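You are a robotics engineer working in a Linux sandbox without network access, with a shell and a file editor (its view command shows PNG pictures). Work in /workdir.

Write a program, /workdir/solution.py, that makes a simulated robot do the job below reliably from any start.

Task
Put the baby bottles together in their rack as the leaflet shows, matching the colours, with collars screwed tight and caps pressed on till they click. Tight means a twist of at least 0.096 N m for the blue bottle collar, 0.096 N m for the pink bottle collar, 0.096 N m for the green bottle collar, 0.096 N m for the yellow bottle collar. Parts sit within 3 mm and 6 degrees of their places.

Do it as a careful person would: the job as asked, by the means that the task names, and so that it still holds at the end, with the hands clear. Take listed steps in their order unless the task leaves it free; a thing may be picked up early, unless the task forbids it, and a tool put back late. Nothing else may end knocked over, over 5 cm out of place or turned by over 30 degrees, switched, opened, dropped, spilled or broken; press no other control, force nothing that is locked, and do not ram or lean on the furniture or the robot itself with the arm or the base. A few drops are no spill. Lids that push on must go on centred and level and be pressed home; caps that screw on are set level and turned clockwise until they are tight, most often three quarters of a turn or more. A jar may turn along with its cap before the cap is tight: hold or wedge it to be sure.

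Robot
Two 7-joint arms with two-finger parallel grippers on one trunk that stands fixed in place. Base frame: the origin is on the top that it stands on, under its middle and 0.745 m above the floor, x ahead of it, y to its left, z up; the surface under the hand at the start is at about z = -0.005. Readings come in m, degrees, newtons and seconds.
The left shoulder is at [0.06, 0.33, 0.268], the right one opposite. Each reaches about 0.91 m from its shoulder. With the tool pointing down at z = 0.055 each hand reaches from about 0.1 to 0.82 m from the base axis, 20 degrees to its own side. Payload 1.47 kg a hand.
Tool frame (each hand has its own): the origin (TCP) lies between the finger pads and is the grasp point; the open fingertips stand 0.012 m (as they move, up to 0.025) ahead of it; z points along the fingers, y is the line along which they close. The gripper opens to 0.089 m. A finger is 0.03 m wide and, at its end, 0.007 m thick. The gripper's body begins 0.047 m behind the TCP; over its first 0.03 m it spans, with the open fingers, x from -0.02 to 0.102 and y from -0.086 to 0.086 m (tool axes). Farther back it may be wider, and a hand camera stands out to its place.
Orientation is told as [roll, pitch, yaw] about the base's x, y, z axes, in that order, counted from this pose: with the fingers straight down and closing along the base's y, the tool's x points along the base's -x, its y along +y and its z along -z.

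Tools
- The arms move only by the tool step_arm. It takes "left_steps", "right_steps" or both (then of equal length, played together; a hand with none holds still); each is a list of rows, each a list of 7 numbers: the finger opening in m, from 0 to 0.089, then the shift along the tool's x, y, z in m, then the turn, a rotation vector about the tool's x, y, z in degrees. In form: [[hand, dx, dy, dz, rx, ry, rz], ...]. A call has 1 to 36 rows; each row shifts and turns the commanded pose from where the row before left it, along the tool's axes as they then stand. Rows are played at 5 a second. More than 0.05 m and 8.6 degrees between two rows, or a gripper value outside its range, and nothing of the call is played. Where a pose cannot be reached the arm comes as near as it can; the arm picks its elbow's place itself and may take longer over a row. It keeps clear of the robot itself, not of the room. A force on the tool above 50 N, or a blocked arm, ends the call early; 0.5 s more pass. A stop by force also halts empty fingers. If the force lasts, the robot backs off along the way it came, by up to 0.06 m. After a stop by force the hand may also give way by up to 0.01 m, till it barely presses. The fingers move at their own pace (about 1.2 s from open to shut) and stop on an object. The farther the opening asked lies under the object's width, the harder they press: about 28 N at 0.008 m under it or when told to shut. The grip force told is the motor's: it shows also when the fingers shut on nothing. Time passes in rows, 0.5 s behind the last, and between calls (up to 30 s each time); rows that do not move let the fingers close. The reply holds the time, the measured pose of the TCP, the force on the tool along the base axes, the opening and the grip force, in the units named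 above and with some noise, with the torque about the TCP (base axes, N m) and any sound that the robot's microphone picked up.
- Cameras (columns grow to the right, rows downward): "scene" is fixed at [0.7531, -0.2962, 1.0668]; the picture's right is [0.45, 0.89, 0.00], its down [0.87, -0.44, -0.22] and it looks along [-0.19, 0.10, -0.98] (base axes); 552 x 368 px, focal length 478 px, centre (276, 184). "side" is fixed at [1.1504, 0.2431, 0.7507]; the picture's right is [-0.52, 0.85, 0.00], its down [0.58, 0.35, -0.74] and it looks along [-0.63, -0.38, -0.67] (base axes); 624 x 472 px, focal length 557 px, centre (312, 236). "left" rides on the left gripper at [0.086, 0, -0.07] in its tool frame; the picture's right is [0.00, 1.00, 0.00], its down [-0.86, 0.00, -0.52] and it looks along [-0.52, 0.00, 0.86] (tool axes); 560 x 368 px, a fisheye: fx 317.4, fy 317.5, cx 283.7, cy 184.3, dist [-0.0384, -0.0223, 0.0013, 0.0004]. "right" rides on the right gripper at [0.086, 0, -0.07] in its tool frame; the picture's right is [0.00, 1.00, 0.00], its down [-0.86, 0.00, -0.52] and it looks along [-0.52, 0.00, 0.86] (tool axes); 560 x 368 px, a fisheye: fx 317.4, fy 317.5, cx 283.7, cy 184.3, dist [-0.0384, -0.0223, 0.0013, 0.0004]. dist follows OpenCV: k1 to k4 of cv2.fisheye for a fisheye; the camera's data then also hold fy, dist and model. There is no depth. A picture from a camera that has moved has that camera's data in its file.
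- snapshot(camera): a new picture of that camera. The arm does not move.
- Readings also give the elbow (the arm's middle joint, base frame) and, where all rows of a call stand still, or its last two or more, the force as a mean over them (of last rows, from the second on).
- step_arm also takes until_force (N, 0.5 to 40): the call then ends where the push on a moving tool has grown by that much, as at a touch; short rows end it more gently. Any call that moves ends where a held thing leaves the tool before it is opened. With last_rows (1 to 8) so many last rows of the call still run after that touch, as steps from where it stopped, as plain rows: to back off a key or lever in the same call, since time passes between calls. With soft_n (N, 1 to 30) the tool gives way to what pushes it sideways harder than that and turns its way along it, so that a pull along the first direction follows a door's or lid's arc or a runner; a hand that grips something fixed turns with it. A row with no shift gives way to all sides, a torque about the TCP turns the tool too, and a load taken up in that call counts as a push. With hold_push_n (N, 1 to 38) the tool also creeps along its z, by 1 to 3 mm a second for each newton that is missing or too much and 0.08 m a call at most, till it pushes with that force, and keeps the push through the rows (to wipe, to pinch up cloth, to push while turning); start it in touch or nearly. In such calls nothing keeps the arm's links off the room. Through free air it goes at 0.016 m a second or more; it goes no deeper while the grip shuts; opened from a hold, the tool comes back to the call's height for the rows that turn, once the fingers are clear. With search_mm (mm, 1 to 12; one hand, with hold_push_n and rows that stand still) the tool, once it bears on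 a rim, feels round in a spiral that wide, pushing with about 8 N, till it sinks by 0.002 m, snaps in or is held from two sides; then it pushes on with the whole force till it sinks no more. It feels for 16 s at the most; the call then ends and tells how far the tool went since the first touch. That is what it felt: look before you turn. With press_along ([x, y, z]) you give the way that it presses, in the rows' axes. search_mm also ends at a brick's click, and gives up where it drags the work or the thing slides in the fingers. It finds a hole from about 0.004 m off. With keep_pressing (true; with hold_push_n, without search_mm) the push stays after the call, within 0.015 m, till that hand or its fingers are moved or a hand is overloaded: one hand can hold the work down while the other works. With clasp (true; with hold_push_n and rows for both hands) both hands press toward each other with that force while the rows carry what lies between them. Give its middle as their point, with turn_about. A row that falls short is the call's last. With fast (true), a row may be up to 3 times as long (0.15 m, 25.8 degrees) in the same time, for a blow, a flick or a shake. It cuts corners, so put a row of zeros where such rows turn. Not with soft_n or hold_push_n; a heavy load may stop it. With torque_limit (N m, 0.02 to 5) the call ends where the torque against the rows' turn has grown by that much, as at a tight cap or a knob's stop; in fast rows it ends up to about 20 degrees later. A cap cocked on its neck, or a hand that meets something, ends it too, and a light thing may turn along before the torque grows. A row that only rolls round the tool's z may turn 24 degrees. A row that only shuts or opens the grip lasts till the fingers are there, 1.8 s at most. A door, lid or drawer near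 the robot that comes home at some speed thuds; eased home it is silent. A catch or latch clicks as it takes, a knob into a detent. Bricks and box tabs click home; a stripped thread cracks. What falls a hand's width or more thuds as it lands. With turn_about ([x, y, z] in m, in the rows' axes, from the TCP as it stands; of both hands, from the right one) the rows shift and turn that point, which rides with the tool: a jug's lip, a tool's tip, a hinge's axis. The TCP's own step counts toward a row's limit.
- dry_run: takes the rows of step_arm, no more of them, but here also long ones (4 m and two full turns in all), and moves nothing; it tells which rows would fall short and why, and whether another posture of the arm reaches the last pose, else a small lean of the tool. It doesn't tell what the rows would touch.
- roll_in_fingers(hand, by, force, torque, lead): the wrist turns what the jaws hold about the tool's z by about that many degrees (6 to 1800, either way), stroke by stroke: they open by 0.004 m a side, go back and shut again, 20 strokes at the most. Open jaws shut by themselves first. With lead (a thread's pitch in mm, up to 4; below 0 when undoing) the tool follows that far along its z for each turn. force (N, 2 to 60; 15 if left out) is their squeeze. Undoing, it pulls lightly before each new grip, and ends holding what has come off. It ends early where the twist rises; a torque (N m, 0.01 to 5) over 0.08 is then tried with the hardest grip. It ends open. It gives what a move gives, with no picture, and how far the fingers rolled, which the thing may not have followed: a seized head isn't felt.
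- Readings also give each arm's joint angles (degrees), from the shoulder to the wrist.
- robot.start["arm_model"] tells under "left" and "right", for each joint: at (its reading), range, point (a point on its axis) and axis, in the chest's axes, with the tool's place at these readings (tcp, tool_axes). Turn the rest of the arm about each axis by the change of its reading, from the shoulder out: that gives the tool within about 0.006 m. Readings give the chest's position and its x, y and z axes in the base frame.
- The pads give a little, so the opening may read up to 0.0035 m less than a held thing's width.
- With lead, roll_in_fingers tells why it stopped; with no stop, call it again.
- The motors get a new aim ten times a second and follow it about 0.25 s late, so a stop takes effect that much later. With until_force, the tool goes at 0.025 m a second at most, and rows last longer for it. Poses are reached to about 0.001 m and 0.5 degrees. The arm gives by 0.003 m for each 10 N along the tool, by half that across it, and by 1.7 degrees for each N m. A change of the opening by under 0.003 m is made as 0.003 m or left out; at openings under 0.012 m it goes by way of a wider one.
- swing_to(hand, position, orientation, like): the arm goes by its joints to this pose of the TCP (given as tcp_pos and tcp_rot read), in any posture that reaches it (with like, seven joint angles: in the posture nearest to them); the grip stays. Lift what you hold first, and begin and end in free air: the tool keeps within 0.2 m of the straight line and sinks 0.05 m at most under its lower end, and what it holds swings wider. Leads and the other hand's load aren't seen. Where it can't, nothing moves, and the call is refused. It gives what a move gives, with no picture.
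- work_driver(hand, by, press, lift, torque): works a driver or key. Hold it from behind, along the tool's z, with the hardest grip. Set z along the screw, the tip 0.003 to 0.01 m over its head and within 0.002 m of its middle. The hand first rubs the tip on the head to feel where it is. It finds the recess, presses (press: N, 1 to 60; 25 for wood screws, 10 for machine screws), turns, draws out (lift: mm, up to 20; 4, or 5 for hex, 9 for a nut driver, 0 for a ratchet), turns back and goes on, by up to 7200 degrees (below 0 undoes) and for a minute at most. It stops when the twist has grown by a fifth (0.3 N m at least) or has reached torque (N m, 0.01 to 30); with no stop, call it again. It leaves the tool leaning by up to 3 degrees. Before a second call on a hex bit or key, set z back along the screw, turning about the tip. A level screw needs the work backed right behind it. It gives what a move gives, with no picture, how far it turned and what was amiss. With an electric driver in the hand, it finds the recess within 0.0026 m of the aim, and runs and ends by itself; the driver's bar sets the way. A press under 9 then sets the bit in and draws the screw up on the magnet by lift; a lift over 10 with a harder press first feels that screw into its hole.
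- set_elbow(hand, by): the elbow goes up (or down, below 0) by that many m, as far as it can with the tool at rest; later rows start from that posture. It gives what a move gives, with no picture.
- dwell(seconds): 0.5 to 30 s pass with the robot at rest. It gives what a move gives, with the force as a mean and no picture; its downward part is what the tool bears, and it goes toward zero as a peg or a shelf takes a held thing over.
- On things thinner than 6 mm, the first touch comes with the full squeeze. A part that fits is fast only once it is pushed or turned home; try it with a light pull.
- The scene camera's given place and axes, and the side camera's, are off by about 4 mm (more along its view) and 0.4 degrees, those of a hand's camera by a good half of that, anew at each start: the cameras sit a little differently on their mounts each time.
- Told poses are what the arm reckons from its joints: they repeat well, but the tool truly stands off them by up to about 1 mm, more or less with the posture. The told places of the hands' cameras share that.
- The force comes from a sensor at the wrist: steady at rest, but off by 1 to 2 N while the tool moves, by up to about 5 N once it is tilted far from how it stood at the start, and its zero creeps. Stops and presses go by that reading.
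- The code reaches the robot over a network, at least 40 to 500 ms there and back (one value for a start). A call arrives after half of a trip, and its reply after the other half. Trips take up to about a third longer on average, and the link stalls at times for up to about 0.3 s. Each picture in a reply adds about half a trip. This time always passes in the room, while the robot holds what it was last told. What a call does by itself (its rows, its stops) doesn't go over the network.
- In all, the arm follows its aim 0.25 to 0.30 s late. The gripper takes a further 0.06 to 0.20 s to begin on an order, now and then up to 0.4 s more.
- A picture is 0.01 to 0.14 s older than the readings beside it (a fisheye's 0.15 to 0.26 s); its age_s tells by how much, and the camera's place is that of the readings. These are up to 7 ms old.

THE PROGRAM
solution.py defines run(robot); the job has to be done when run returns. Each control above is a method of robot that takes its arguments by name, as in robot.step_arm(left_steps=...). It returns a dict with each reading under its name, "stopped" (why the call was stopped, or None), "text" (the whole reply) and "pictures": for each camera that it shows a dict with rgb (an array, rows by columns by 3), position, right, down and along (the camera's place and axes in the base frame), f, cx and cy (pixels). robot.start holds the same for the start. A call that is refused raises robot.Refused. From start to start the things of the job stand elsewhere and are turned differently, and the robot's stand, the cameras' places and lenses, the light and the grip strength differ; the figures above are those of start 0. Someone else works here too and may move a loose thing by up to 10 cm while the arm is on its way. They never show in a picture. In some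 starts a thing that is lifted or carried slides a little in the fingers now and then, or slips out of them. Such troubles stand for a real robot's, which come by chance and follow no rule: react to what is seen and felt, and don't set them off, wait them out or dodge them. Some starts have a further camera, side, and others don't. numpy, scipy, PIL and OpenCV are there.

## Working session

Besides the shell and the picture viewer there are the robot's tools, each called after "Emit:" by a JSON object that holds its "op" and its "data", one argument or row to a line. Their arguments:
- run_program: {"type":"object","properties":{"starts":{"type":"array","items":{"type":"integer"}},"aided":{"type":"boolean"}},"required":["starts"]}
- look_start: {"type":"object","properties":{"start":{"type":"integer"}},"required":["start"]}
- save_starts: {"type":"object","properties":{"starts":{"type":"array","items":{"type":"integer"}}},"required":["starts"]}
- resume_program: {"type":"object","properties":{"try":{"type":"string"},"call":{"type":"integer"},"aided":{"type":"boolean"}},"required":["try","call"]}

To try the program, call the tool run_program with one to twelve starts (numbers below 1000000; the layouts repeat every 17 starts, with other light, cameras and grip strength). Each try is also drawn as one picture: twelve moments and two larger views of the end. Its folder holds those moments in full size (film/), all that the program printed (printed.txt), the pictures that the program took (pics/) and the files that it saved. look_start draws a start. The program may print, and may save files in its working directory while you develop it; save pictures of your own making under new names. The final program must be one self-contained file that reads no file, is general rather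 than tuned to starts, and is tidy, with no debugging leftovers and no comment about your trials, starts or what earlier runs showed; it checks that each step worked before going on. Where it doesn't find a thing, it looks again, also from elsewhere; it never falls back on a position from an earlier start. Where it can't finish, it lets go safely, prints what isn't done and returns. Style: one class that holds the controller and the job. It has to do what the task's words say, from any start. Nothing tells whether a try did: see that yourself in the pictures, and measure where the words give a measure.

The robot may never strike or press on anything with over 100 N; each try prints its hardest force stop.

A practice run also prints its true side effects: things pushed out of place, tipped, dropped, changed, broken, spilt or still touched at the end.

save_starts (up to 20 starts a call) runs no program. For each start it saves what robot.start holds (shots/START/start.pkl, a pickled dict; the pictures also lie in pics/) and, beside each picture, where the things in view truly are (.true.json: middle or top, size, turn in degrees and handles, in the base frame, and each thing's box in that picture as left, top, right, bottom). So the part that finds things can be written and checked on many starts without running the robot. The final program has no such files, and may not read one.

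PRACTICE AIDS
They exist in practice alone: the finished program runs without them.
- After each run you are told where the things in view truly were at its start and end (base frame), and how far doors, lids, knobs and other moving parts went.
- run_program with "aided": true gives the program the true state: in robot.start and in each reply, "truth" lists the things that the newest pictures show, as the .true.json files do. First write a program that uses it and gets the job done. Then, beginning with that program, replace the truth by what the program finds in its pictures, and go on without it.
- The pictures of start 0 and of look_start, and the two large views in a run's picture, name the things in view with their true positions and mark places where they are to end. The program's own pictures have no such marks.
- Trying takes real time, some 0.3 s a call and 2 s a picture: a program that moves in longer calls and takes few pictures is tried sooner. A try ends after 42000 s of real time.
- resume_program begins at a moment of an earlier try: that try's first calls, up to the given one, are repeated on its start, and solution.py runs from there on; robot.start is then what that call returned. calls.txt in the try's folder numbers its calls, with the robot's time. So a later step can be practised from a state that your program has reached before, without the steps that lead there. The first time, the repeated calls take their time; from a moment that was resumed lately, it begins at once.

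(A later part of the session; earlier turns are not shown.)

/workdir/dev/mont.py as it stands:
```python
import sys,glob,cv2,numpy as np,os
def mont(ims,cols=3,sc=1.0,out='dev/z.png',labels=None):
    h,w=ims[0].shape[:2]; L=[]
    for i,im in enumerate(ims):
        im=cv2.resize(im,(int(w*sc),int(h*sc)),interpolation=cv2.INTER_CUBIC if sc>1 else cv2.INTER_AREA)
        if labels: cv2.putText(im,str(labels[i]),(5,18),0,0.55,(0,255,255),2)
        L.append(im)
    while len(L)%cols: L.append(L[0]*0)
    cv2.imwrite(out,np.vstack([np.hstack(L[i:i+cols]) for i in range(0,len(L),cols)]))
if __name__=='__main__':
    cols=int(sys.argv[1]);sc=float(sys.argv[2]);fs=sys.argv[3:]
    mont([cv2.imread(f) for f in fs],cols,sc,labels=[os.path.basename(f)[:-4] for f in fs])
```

Emit:
{"op": "run_program", "data": {
  "starts": [309,310,311,312,313,314,315,316]
}}

```text
start 309: the program ran to its end; ended at 1530 s after 839 calls; force stops 0; side effects: none; picture: runs/032_start309/film.png
truly, at the start (base frame, m): blue baby bottle middle [0.576, -0.173, 0.051], turned -26.0 degrees; bottle teat middle [0.683, -0.075, 0.014], turned 100.0 degrees; pink baby bottle middle [0.449, 0.455, 0.051], turned -134.0 degrees; bottle teat middle [0.556, 0.075, 0.023], turned -43.0 degrees; green baby bottle middle [0.525, 0.33, 0.051], turned -90.0 degrees; bottle teat middle [0.529, 0.158, 0.023], turned 61.0 degrees; yellow baby bottle middle [0.499, -0.239, 0.051], turned 52.0 degrees; bottle teat middle [0.553, 0.469, 0.014], turned -19.0 degrees; blue bottle collar middle [0.449, 0.3, 0.011], turned -14.0 degrees; blue bottle cap middle [0.375, -0.133, 0.021], turned 128.0 degrees; pink bottle collar middle [0.668, -0.146, 0.011], turned 40.0 degrees; pink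 bottle cap middle [0.356, 0.461, 0.019], turned 21.0 degrees; green bottle collar middle [0.546, -0.01, 0.011], turned 108.0 degrees; green bottle cap middle [0.629, 0.098, 0.02], turned 18.0 degrees; yellow bottle collar middle [0.609, 0.186, 0.009], turned 41.0 degrees; yellow bottle cap middle [0.321, 0.194, 0.023], turned -44.0 degrees
truly, at the end (base frame, m): blue baby bottle middle [0.455, -0.027, 0.056], turned 108.0 degrees; bottle teat middle [0.456, -0.026, 0.123], turned 25.0 degrees; pink baby bottle middle [0.438, 0.05, 0.056], turned -76.0 degrees; bottle teat middle [0.438, 0.05, 0.123], turned 165.0 degrees; green baby bottle middle [0.42, 0.126, 0.056], turned 38.0 degrees; bottle teat middle [0.42, 0.126, 0.123], turned -41.0 degrees; yellow baby bottle middle [0.404, 0.201, 0.056], turned 118.0 degrees; bottle teat middle [0.404, 0.201, 0.123], turned -133.0 degrees; blue bottle collar middle [0.455, -0.027, 0.105], turned 99.0 degrees; blue bottle cap middle [0.455, -0.027, 0.129], turned 39.0 degrees; pink bottle collar middle [0.438, 0.05, 0.105], turned -76.0 degrees; pink bottle cap middle [0.438, 0.05, 0.129], turned -157.0 degrees; green bottle collar middle [0.42, 0.126, 0.105], turned 10.0 degrees; green bottle cap middle [0.42, 0.126, 0.129], turned -70.0 degrees; yellow bottle collar middle [0.404, 0.201, 0.105], turned -74.0 degrees; yellow bottle cap middle [0.404, 0.201, 0.129], turned -164.0 degrees
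The bottle for the blue place: it is no longer where it was.
All four bottles are put together.

start 310: the program ran to its end; ended at 1824 s after 908 calls; force stops 0; side effects: none; picture: runs/032_start310/film.png
truly, at the start (base frame, m): blue baby bottle middle [0.487, -0.223, 0.053], turned -135.0 degrees; bottle teat middle [0.665, -0.333, 0.018], turned -34.0 degrees; pink baby bottle middle [0.263, 0.359, 0.019], turned 92.0 degrees; bottle teat middle [0.606, 0.036, 0.024], turned -108.0 degrees; green baby bottle middle [0.445, 0.26, 0.053], turned 85.0 degrees; bottle teat middle [0.565, 0.096, 0.024], turned 15.0 degrees; yellow baby bottle middle [0.361, -0.205, 0.042], turned -11.0 degrees; bottle teat middle [0.588, 0.349, 0.024], turned -74.0 degrees; blue bottle collar middle [0.593, 0.194, 0.013], turned -2.0 degrees; blue bottle cap middle [0.727, -0.323, 0.015], turned -86.0 degrees; pink bottle collar middle [0.562, -0.18, 0.013], turned 97.0 degrees; pink bottle cap middle [0.688, 0.277, 0.015], turned 39.0 degrees; green bottle collar middle [0.629, -0.056, 0.013], turned 89.0 degrees; green bottle cap middle [0.73, -0.193, 0.015], turned -155.0 degrees; yellow bottle collar middle [0.353, 0.238, 0.01], turned -166.0 degrees; yellow bottle cap middle [0.68, 0.148, 0.015], turned 51.0 degrees
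truly, at the end (base frame, m): blue baby bottle middle [0.494, -0.089, 0.058], turned 147.0 degrees; bottle teat middle [0.493, -0.088, 0.124], turned -70.0 degrees; pink baby bottle middle [0.486, -0.011, 0.058], turned 106.0 degrees; bottle teat middle [0.486, -0.012, 0.124], turned -118.0 degrees; green baby bottle middle [0.477, 0.067, 0.058], turned -134.0 degrees; bottle teat middle [0.478, 0.066, 0.124], turned -94.0 degrees; yellow baby bottle middle [0.468, 0.144, 0.058], turned -55.0 degrees; bottle teat middle [0.469, 0.145, 0.124], turned 46.0 degrees; blue bottle collar middle [0.494, -0.089, 0.106], turned 134.0 degrees; blue bottle cap middle [0.494, -0.089, 0.131], turned 14.0 degrees; pink bottle collar middle [0.486, -0.011, 0.106], turned 127.0 degrees; pink bottle cap middle [0.486, -0.011, 0.131], turned -40.0 degrees; green bottle collar middle [0.477, 0.067, 0.106], turned 14.0 degrees; green bottle cap middle [0.477, 0.067, 0.131], turned -68.0 degrees; yellow bottle collar middle [0.468, 0.144, 0.106], turned -32.0 degrees; yellow bottle cap middle [0.468, 0.144, 0.131], turned -19.0 degrees
All four bottles are put together.

start 311: the program ran to its end; ended at 1325 s after 790 calls; force stops 0; side effects: none; picture: runs/032_start311/film.png
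truly, at the start (base frame, m): blue baby bottle middle [0.445, -0.277, 0.057], turned -65.0 degrees; bottle teat middle [0.331, -0.306, 0.023], turned -82.0 degrees; pink baby bottle middle [0.527, 0.282, 0.057], turned 61.0 degrees; bottle teat middle [0.586, -0.102, 0.029], turned 126.0 degrees; green baby bottle middle [0.742, 0.11, 0.048], turned 179.0 degrees; bottle teat middle [0.645, -0.036, 0.029], turned 128.0 degrees; yellow baby bottle middle [0.426, -0.404, 0.057], turned -40.0 degrees; bottle teat middle [0.673, 0.091, 0.029], turned -13.0 degrees; blue bottle collar middle [0.591, 0.044, 0.017], turned -108.0 degrees; blue bottle cap middle [0.631, -0.376, 0.026], turned 84.0 degrees; pink bottle collar middle [0.515, -0.314, 0.017], turned 178.0 degrees; pink bottle cap middle [0.431, 0.22, 0.026], turned 180.0 degrees; green bottle collar middle [0.607, -0.237, 0.017], turned 111.0 degrees; green bottle cap middle [0.539, -0.453, 0.027], turned -85.0 degrees; yellow bottle collar middle [0.577, 0.167, 0.017], turned -67.0 degrees; yellow bottle cap middle [0.759, 0.18, 0.02], turned -10.0 degrees
truly, at the end (base frame, m): blue baby bottle middle [0.465, -0.182, 0.062], turned -141.0 degrees; bottle teat middle [0.465, -0.183, 0.129], turned -177.0 degrees; pink baby bottle middle [0.48, -0.106, 0.062], turned -64.0 degrees; bottle teat middle [0.48, -0.105, 0.129], turned 153.0 degrees; green baby bottle middle [0.493, -0.03, 0.062], turned 73.0 degrees; bottle teat middle [0.494, -0.03, 0.129], turned 143.0 degrees; yellow baby bottle middle [0.507, 0.047, 0.062], turned -99.0 degrees; bottle teat middle [0.508, 0.047, 0.129], turned 110.0 degrees; blue bottle collar middle [0.465, -0.182, 0.111], turned 48.0 degrees; blue bottle cap middle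 [0.465, -0.182, 0.135], turned 175.0 degrees; pink bottle collar middle [0.48, -0.106, 0.111], turned -137.0 degrees; pink bottle cap middle [0.48, -0.106, 0.135], turned -84.0 degrees; green bottle collar middle [0.493, -0.03, 0.111], turned 146.0 degrees; green bottle cap middle [0.493, -0.03, 0.135], turned 95.0 degrees; yellow bottle collar middle [0.507, 0.047, 0.111], turned 69.0 degrees; yellow bottle cap middle [0.507, 0.047, 0.135], turned -90.0 degrees
All four bottles are put together.

start 312: the program ran to its end; ended at 1620 s after 905 calls; force stops 0; side effects: none; picture: runs/032_start312/film.png
truly, at the start (base frame, m): blue baby bottle middle [0.352, -0.223, 0.02], turned -80.0 degrees; bottle teat middle [0.684, -0.147, 0.025], turned -7.0 degrees; pink baby bottle middle [0.409, 0.159, 0.053], turned 8.0 degrees; bottle teat middle [0.661, 0.038, 0.025], turned 92.0 degrees; green baby bottle middle [0.323, 0.335, 0.044], turned -94.0 degrees; bottle teat middle [0.591, 0.035, 0.025], turned -42.0 degrees; yellow baby bottle middle [0.372, -0.36, 0.02], turned 94.0 degrees; bottle teat middle [0.641, 0.429, 0.019], turned -44.0 degrees; blue bottle collar middle [0.634, 0.252, 0.013], turned 141.0 degrees; blue bottle cap middle [0.509, -0.325, 0.023], turned 88.0 degrees; pink bottle collar middle [0.496, -0.185, 0.013], turned -147.0 degrees; pink bottle cap middle [0.387, 0.259, 0.022], turned -117.0 degrees; green bottle collar middle [0.667, -0.078, 0.013], turned 72.0 degrees; green bottle cap middle [0.661, -0.29, 0.025], turned 174.0 degrees; yellow bottle collar middle [0.624, 0.333, 0.013], turned -108.0 degrees; yellow bottle cap middle [0.448, 0.383, 0.025], turned -172.0 degrees
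truly, at the end (base frame, m): blue baby bottle middle [0.513, -0.072, 0.058], turned -74.0 degrees; bottle teat middle [0.513, -0.072, 0.125], turned 15.0 degrees; pink baby bottle middle [0.507, 0.005, 0.058], turned 172.0 degrees; bottle teat middle [0.504, 0.083, 0.125], turned 45.0 degrees; green baby bottle middle [0.503, 0.082, 0.058], turned 104.0 degrees; bottle teat middle [0.507, 0.004, 0.125], turned -144.0 degrees; yellow baby bottle middle [0.498, 0.161, 0.058], turned 135.0 degrees; bottle teat middle [0.498, 0.161, 0.125], turned 120.0 degrees; blue bottle collar middle [0.513, -0.072, 0.107], turned 27.0 degrees; blue bottle cap middle [0.513, -0.072, 0.131], turned -92.0 degrees; pink bottle collar middle [0.507, 0.005, 0.107], turned -26.0 degrees; pink bottle cap middle [0.507, 0.005, 0.131], turned -179.0 degrees; green bottle collar middle [0.503, 0.082, 0.107], turned -53.0 degrees; green bottle cap middle [0.503, 0.082, 0.131], turned -97.0 degrees; yellow bottle collar middle [0.498, 0.161, 0.107], turned 131.0 degrees; yellow bottle cap middle [0.498, 0.161, 0.131], turned 98.0 degrees
All four bottles are put together.

start 313: the program ran to its end; ended at 1715 s after 981 calls; force stops 0; side effects: none; picture: runs/032_start313/film.png
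truly, at the start (base frame, m): blue baby bottle middle [0.397, -0.157, 0.056], turned -73.0 degrees; bottle teat middle [0.708, -0.184, 0.018], turned -58.0 degrees; pink baby bottle middle [0.402, 0.19, 0.022], turned 78.0 degrees; bottle teat middle [0.619, -0.185, 0.027], turned 75.0 degrees; green baby bottle middle [0.601, 0.109, 0.056], turned 174.0 degrees; bottle teat middle [0.574, -0.126, 0.027], turned 78.0 degrees; yellow baby bottle middle [0.434, -0.42, 0.056], turned -22.0 degrees; bottle teat middle [0.78, 0.127, 0.018], turned 137.0 degrees; blue bottle collar middle [0.608, -0.04, 0.016], turned -101.0 degrees; blue bottle cap middle [0.343, -0.356, 0.027], turned 88.0 degrees; pink bottle collar middle [0.444, -0.336, 0.016], turned -30.0 degrees; pink bottle cap middle [0.677, 0.192, 0.027], turned -125.0 degrees; green bottle collar middle [0.55, -0.259, 0.016], turned -146.0 degrees; green bottle cap middle [0.507, -0.486, 0.027], turned -18.0 degrees; yellow bottle collar middle [0.568, 0.206, 0.016], turned 131.0 degrees; yellow bottle cap middle [0.748, -0.037, 0.018], turned -137.0 degrees
truly, at the end (base frame, m): blue baby bottle middle [0.469, -0.223, 0.061], turned -173.0 degrees; bottle teat middle [0.526, 0.002, 0.127], turned -8.0 degrees; pink baby bottle middle [0.489, -0.148, 0.061], turned -118.0 degrees; bottle teat middle [0.488, -0.147, 0.127], turned -112.0 degrees; green baby bottle middle [0.508, -0.073, 0.061], turned 25.0 degrees; bottle teat middle [0.469, -0.223, 0.127], turned -2.0 degrees; yellow baby bottle middle [0.527, 0.003, 0.061], turned -140.0 degrees; bottle teat middle [0.508, -0.073, 0.127], turned -9.0 degrees; blue bottle collar middle [0.469, -0.223, 0.109], turned 174.0 degrees; blue bottle cap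 middle [0.469, -0.223, 0.134], turned 158.0 degrees; pink bottle collar middle [0.489, -0.148, 0.109], turned -53.0 degrees; pink bottle cap middle [0.489, -0.148, 0.134], turned 146.0 degrees; green bottle collar middle [0.508, -0.073, 0.109], turned -111.0 degrees; green bottle cap middle [0.508, -0.073, 0.134], turned 100.0 degrees; yellow bottle collar middle [0.527, 0.003, 0.109], turned -155.0 degrees; yellow bottle cap middle [0.527, 0.003, 0.134], turned 153.0 degrees
The teat for the blue place: it is no longer where it was.
All four bottles are put together.

start 314: the program ran to its end; ended at 1430 s after 803 calls; force stops 0; side effects: none; picture: runs/032_start314/film.png
truly, at the start (base frame, m): blue baby bottle middle [0.432, -0.148, 0.054], turned -124.0 degrees; bottle teat middle [0.407, -0.327, 0.02], turned -41.0 degrees; pink baby bottle middle [0.491, 0.264, 0.054], turned -87.0 degrees; bottle teat middle [0.581, -0.227, 0.025], turned -128.0 degrees; green baby bottle middle [0.475, 0.194, 0.054], turned -162.0 degrees; bottle teat middle [0.677, -0.065, 0.025], turned 135.0 degrees; yellow baby bottle middle [0.479, -0.361, 0.054], turned -170.0 degrees; bottle teat middle [0.74, 0.303, 0.016], turned -172.0 degrees; blue bottle collar middle [0.67, 0.076, 0.014], turned 23.0 degrees; blue bottle cap middle [0.605, -0.379, 0.025], turned -58.0 degrees; pink bottle collar middle [0.737, -0.36, 0.005], turned -84.0 degrees; pink bottle cap middle [0.767, 0.222, 0.016], turned -112.0 degrees; green bottle collar middle [0.623, -0.159, 0.014], turned 23.0 degrees; green bottle cap middle [0.737, -0.241, 0.016], turned 80.0 degrees; yellow bottle collar middle [0.77, -0.01, 0.005], turned 136.0 degrees; yellow bottle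 cap middle [0.592, 0.266, 0.025], turned 100.0 degrees
truly, at the end (base frame, m): blue baby bottle middle [0.522, -0.143, 0.059], turned 133.0 degrees; bottle teat middle [0.523, -0.143, 0.125], turned -125.0 degrees; pink baby bottle middle [0.524, -0.066, 0.059], turned 68.0 degrees; bottle teat middle [0.523, -0.066, 0.125], turned -92.0 degrees; green baby bottle middle [0.525, 0.013, 0.059], turned 76.0 degrees; bottle teat middle [0.525, 0.012, 0.125], turned 158.0 degrees; yellow baby bottle middle [0.527, 0.089, 0.059], turned -81.0 degrees; bottle teat middle [0.528, 0.089, 0.125], turned 83.0 degrees; blue bottle collar middle [0.522, -0.143, 0.107], turned 168.0 degrees; blue bottle cap middle [0.522, -0.143, 0.132], turned 43.0 degrees; pink bottle collar middle [0.524, -0.066, 0.107], turned -54.0 degrees; pink bottle cap middle [0.524, -0.066, 0.132], turned 167.0 degrees; green bottle collar middle [0.525, 0.013, 0.107], turned 40.0 degrees; green bottle cap middle [0.525, 0.013, 0.132], turned 150.0 degrees; yellow bottle collar middle [0.527, 0.089, 0.107], turned -176.0 degrees; yellow bottle cap middle [0.527, 0.089, 0.132], turned 10.0 degrees
All four bottles are put together.

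start 315: the program ran to its end; ended at 1589 s after 807 calls; force stops 0; side effects: none; picture: runs/032_start315/film.png
truly, at the start (base frame, m): blue baby bottle middle [0.469, -0.064, 0.053], turned 157.0 degrees; bottle teat middle [0.577, -0.461, 0.018], turned -101.0 degrees; pink baby bottle middle [0.523, 0.261, 0.053], turned -60.0 degrees; bottle teat middle [0.638, 0.117, 0.025], turned 2.0 degrees; green baby bottle middle [0.798, 0.14, 0.044], turned -5.0 degrees; bottle teat middle [0.695, -0.031, 0.025], turned 10.0 degrees; yellow baby bottle middle [0.679, -0.436, 0.053], turned -16.0 degrees; bottle teat middle [0.665, 0.29, 0.016], turned -74.0 degrees; blue bottle collar middle [0.697, 0.035, 0.013], turned 83.0 degrees; blue bottle cap middle [0.393, -0.397, 0.02], turned 162.0 degrees; pink bottle collar middle [0.771, -0.177, 0.004], turned -20.0 degrees; pink bottle cap middle [0.48, 0.058, 0.025], turned 121.0 degrees; green bottle collar middle [0.663, -0.223, 0.013], turned 83.0 degrees; green bottle cap middle [0.729, -0.26, 0.021], turned 165.0 degrees; yellow bottle collar middle [0.808, 0.215, 0.004], turned 27.0 degrees; yellow bottle cap middle [0.548, 0.173, 0.025], turned -145.0 degrees
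truly, at the end (base frame, m): blue baby bottle middle [0.535, -0.192, 0.058], turned -175.0 degrees; bottle teat middle [0.535, -0.191, 0.125], turned 57.0 degrees; pink baby bottle middle [0.545, -0.114, 0.058], turned 54.0 degrees; bottle teat middle [0.555, -0.038, 0.125], turned 122.0 degrees; green baby bottle middle [0.555, -0.038, 0.058], turned 125.0 degrees; bottle teat middle [0.545, -0.114, 0.125], turned -101.0 degrees; yellow baby bottle middle [0.564, 0.04, 0.058], turned -78.0 degrees; bottle teat middle [0.564, 0.039, 0.125], turned -36.0 degrees; blue bottle collar middle [0.535, -0.192, 0.106], turned 111.0 degrees; blue bottle cap middle [0.535, -0.192, 0.131], turned -98.0 degrees; pink bottle collar middle [0.545, -0.114, 0.106], turned -112.0 degrees; pink bottle cap middle [0.545, -0.114, 0.131], turned -179.0 degrees; green bottle collar middle [0.555, -0.038, 0.106], turned 9.0 degrees; green bottle cap middle [0.555, -0.038, 0.131], turned -106.0 degrees; yellow bottle collar middle [0.564, 0.04, 0.106], turned 161.0 degrees; yellow bottle cap middle [0.564, 0.04, 0.131], turned 144.0 degrees
All four bottles are put together.

start 316: the program ran to its end; ended at 1491 s after 745 calls; force stops 0; side effects: none; picture: runs/032_start316/film.png
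truly, at the start (base frame, m): blue baby bottle middle [0.265, -0.34, 0.049], turned -104.0 degrees; bottle teat middle [0.634, -0.49, 0.02], turned -2.0 degrees; pink baby bottle middle [0.498, 0.279, 0.058], turned -133.0 degrees; bottle teat middle [0.608, -0.15, 0.029], turned -170.0 degrees; green baby bottle middle [0.458, 0.175, 0.058], turned -106.0 degrees; bottle teat middle [0.604, -0.08, 0.029], turned 9.0 degrees; yellow baby bottle middle [0.693, -0.301, 0.049], turned -175.0 degrees; bottle teat middle [0.416, -0.05, 0.029], turned -162.0 degrees; blue bottle collar middle [0.626, 0.002, 0.018], turned 16.0 degrees; blue bottle cap middle [0.349, -0.437, 0.025], turned 101.0 degrees; pink bottle collar middle [0.68, -0.166, 0.016], turned -155.0 degrees; pink bottle cap middle [0.589, 0.265, 0.029], turned 126.0 degrees; green bottle collar middle [0.592, -0.27, 0.018], turned 19.0 degrees; green bottle cap middle [0.518, -0.462, 0.027], turned 117.0 degrees; yellow bottle collar middle [0.724, 0.094, 0.016], turned -107.0 degrees; yellow bottle cap middle [0.718, 0.171, 0.029], turned 156.0 degrees
truly, at the end (base frame, m): blue baby bottle middle [0.478, -0.196, 0.063], turned -165.0 degrees; bottle teat middle [0.478, -0.195, 0.129], turned -50.0 degrees; pink baby bottle middle [0.491, -0.119, 0.063], turned -14.0 degrees; bottle teat middle [0.49, -0.119, 0.129], turned 101.0 degrees; green baby bottle middle [0.503, -0.042, 0.063], turned 130.0 degrees; bottle teat middle [0.504, -0.042, 0.129], turned -85.0 degrees; yellow baby bottle middle [0.517, 0.034, 0.063], turned 110.0 degrees; bottle teat middle [0.516, 0.035, 0.129], turned -22.0 degrees; blue bottle collar middle [0.478, -0.196, 0.111], turned -70.0 degrees; blue bottle cap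 middle [0.478, -0.196, 0.136], turned -58.0 degrees; pink bottle collar middle [0.491, -0.119, 0.111], turned 147.0 degrees; pink bottle cap middle [0.491, -0.119, 0.136], turned 26.0 degrees; green bottle collar middle [0.503, -0.042, 0.111], turned -40.0 degrees; green bottle cap middle [0.503, -0.042, 0.136], turned -64.0 degrees; yellow bottle collar middle [0.517, 0.034, 0.111], turned 3.0 degrees; yellow bottle cap middle [0.517, 0.034, 0.136], turned 76.0 degrees
All four bottles are put together.
```

```bash
cd /workdir && md5sum solution.py runs/03[12]_start*/solution.py | cut -c1-32 | sort | uniq -c; grep -h . runs/03[12]_start*/printed.txt | sed -E 's/The (\w+) for the \w+ place/\1/' | sort | uniq -c; python - <<'E'
import glob,cv2,sys
sys.path.insert(0,'dev')
from mont import mont
R=sorted(glob.glob('runs/03[12]_start*'))
mont([cv2.imread(sorted(glob.glob(r+'/film/*.png'))[-1]) for r in R],5,0.7,labels=[r[-3:] for r in R])
E
```

```text
     18 3a478f448274bc75fc5acad83a9df293
     17 All four bottles are put together.
      2 bottle: it is no longer where it was.
      2 bottle: it slipped out of the fingers.
      1 cap: it slipped out of the fingers.
      3 teat: it is no longer where it was.
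```

View /workdir/dev/z.png

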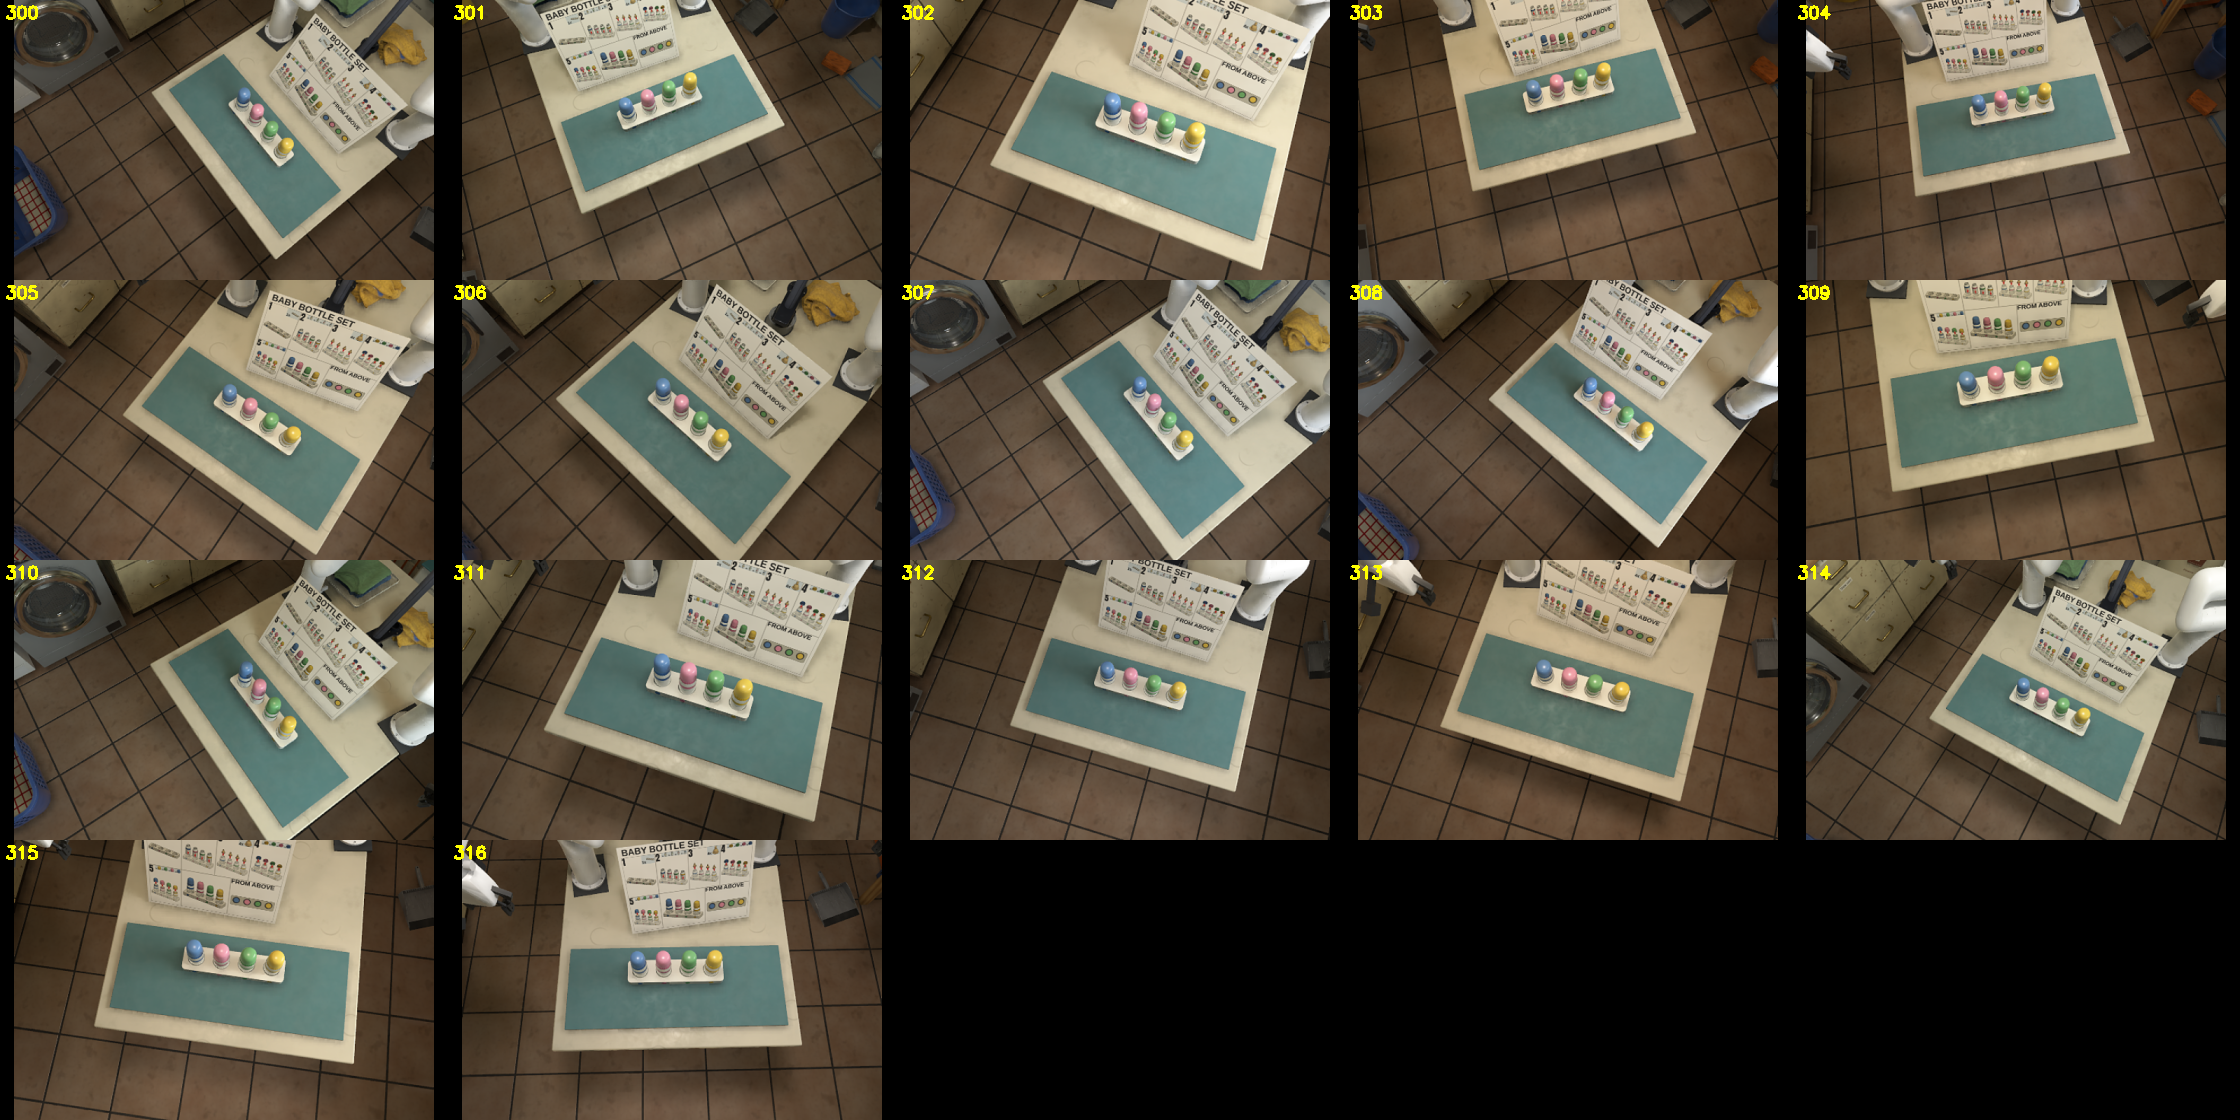

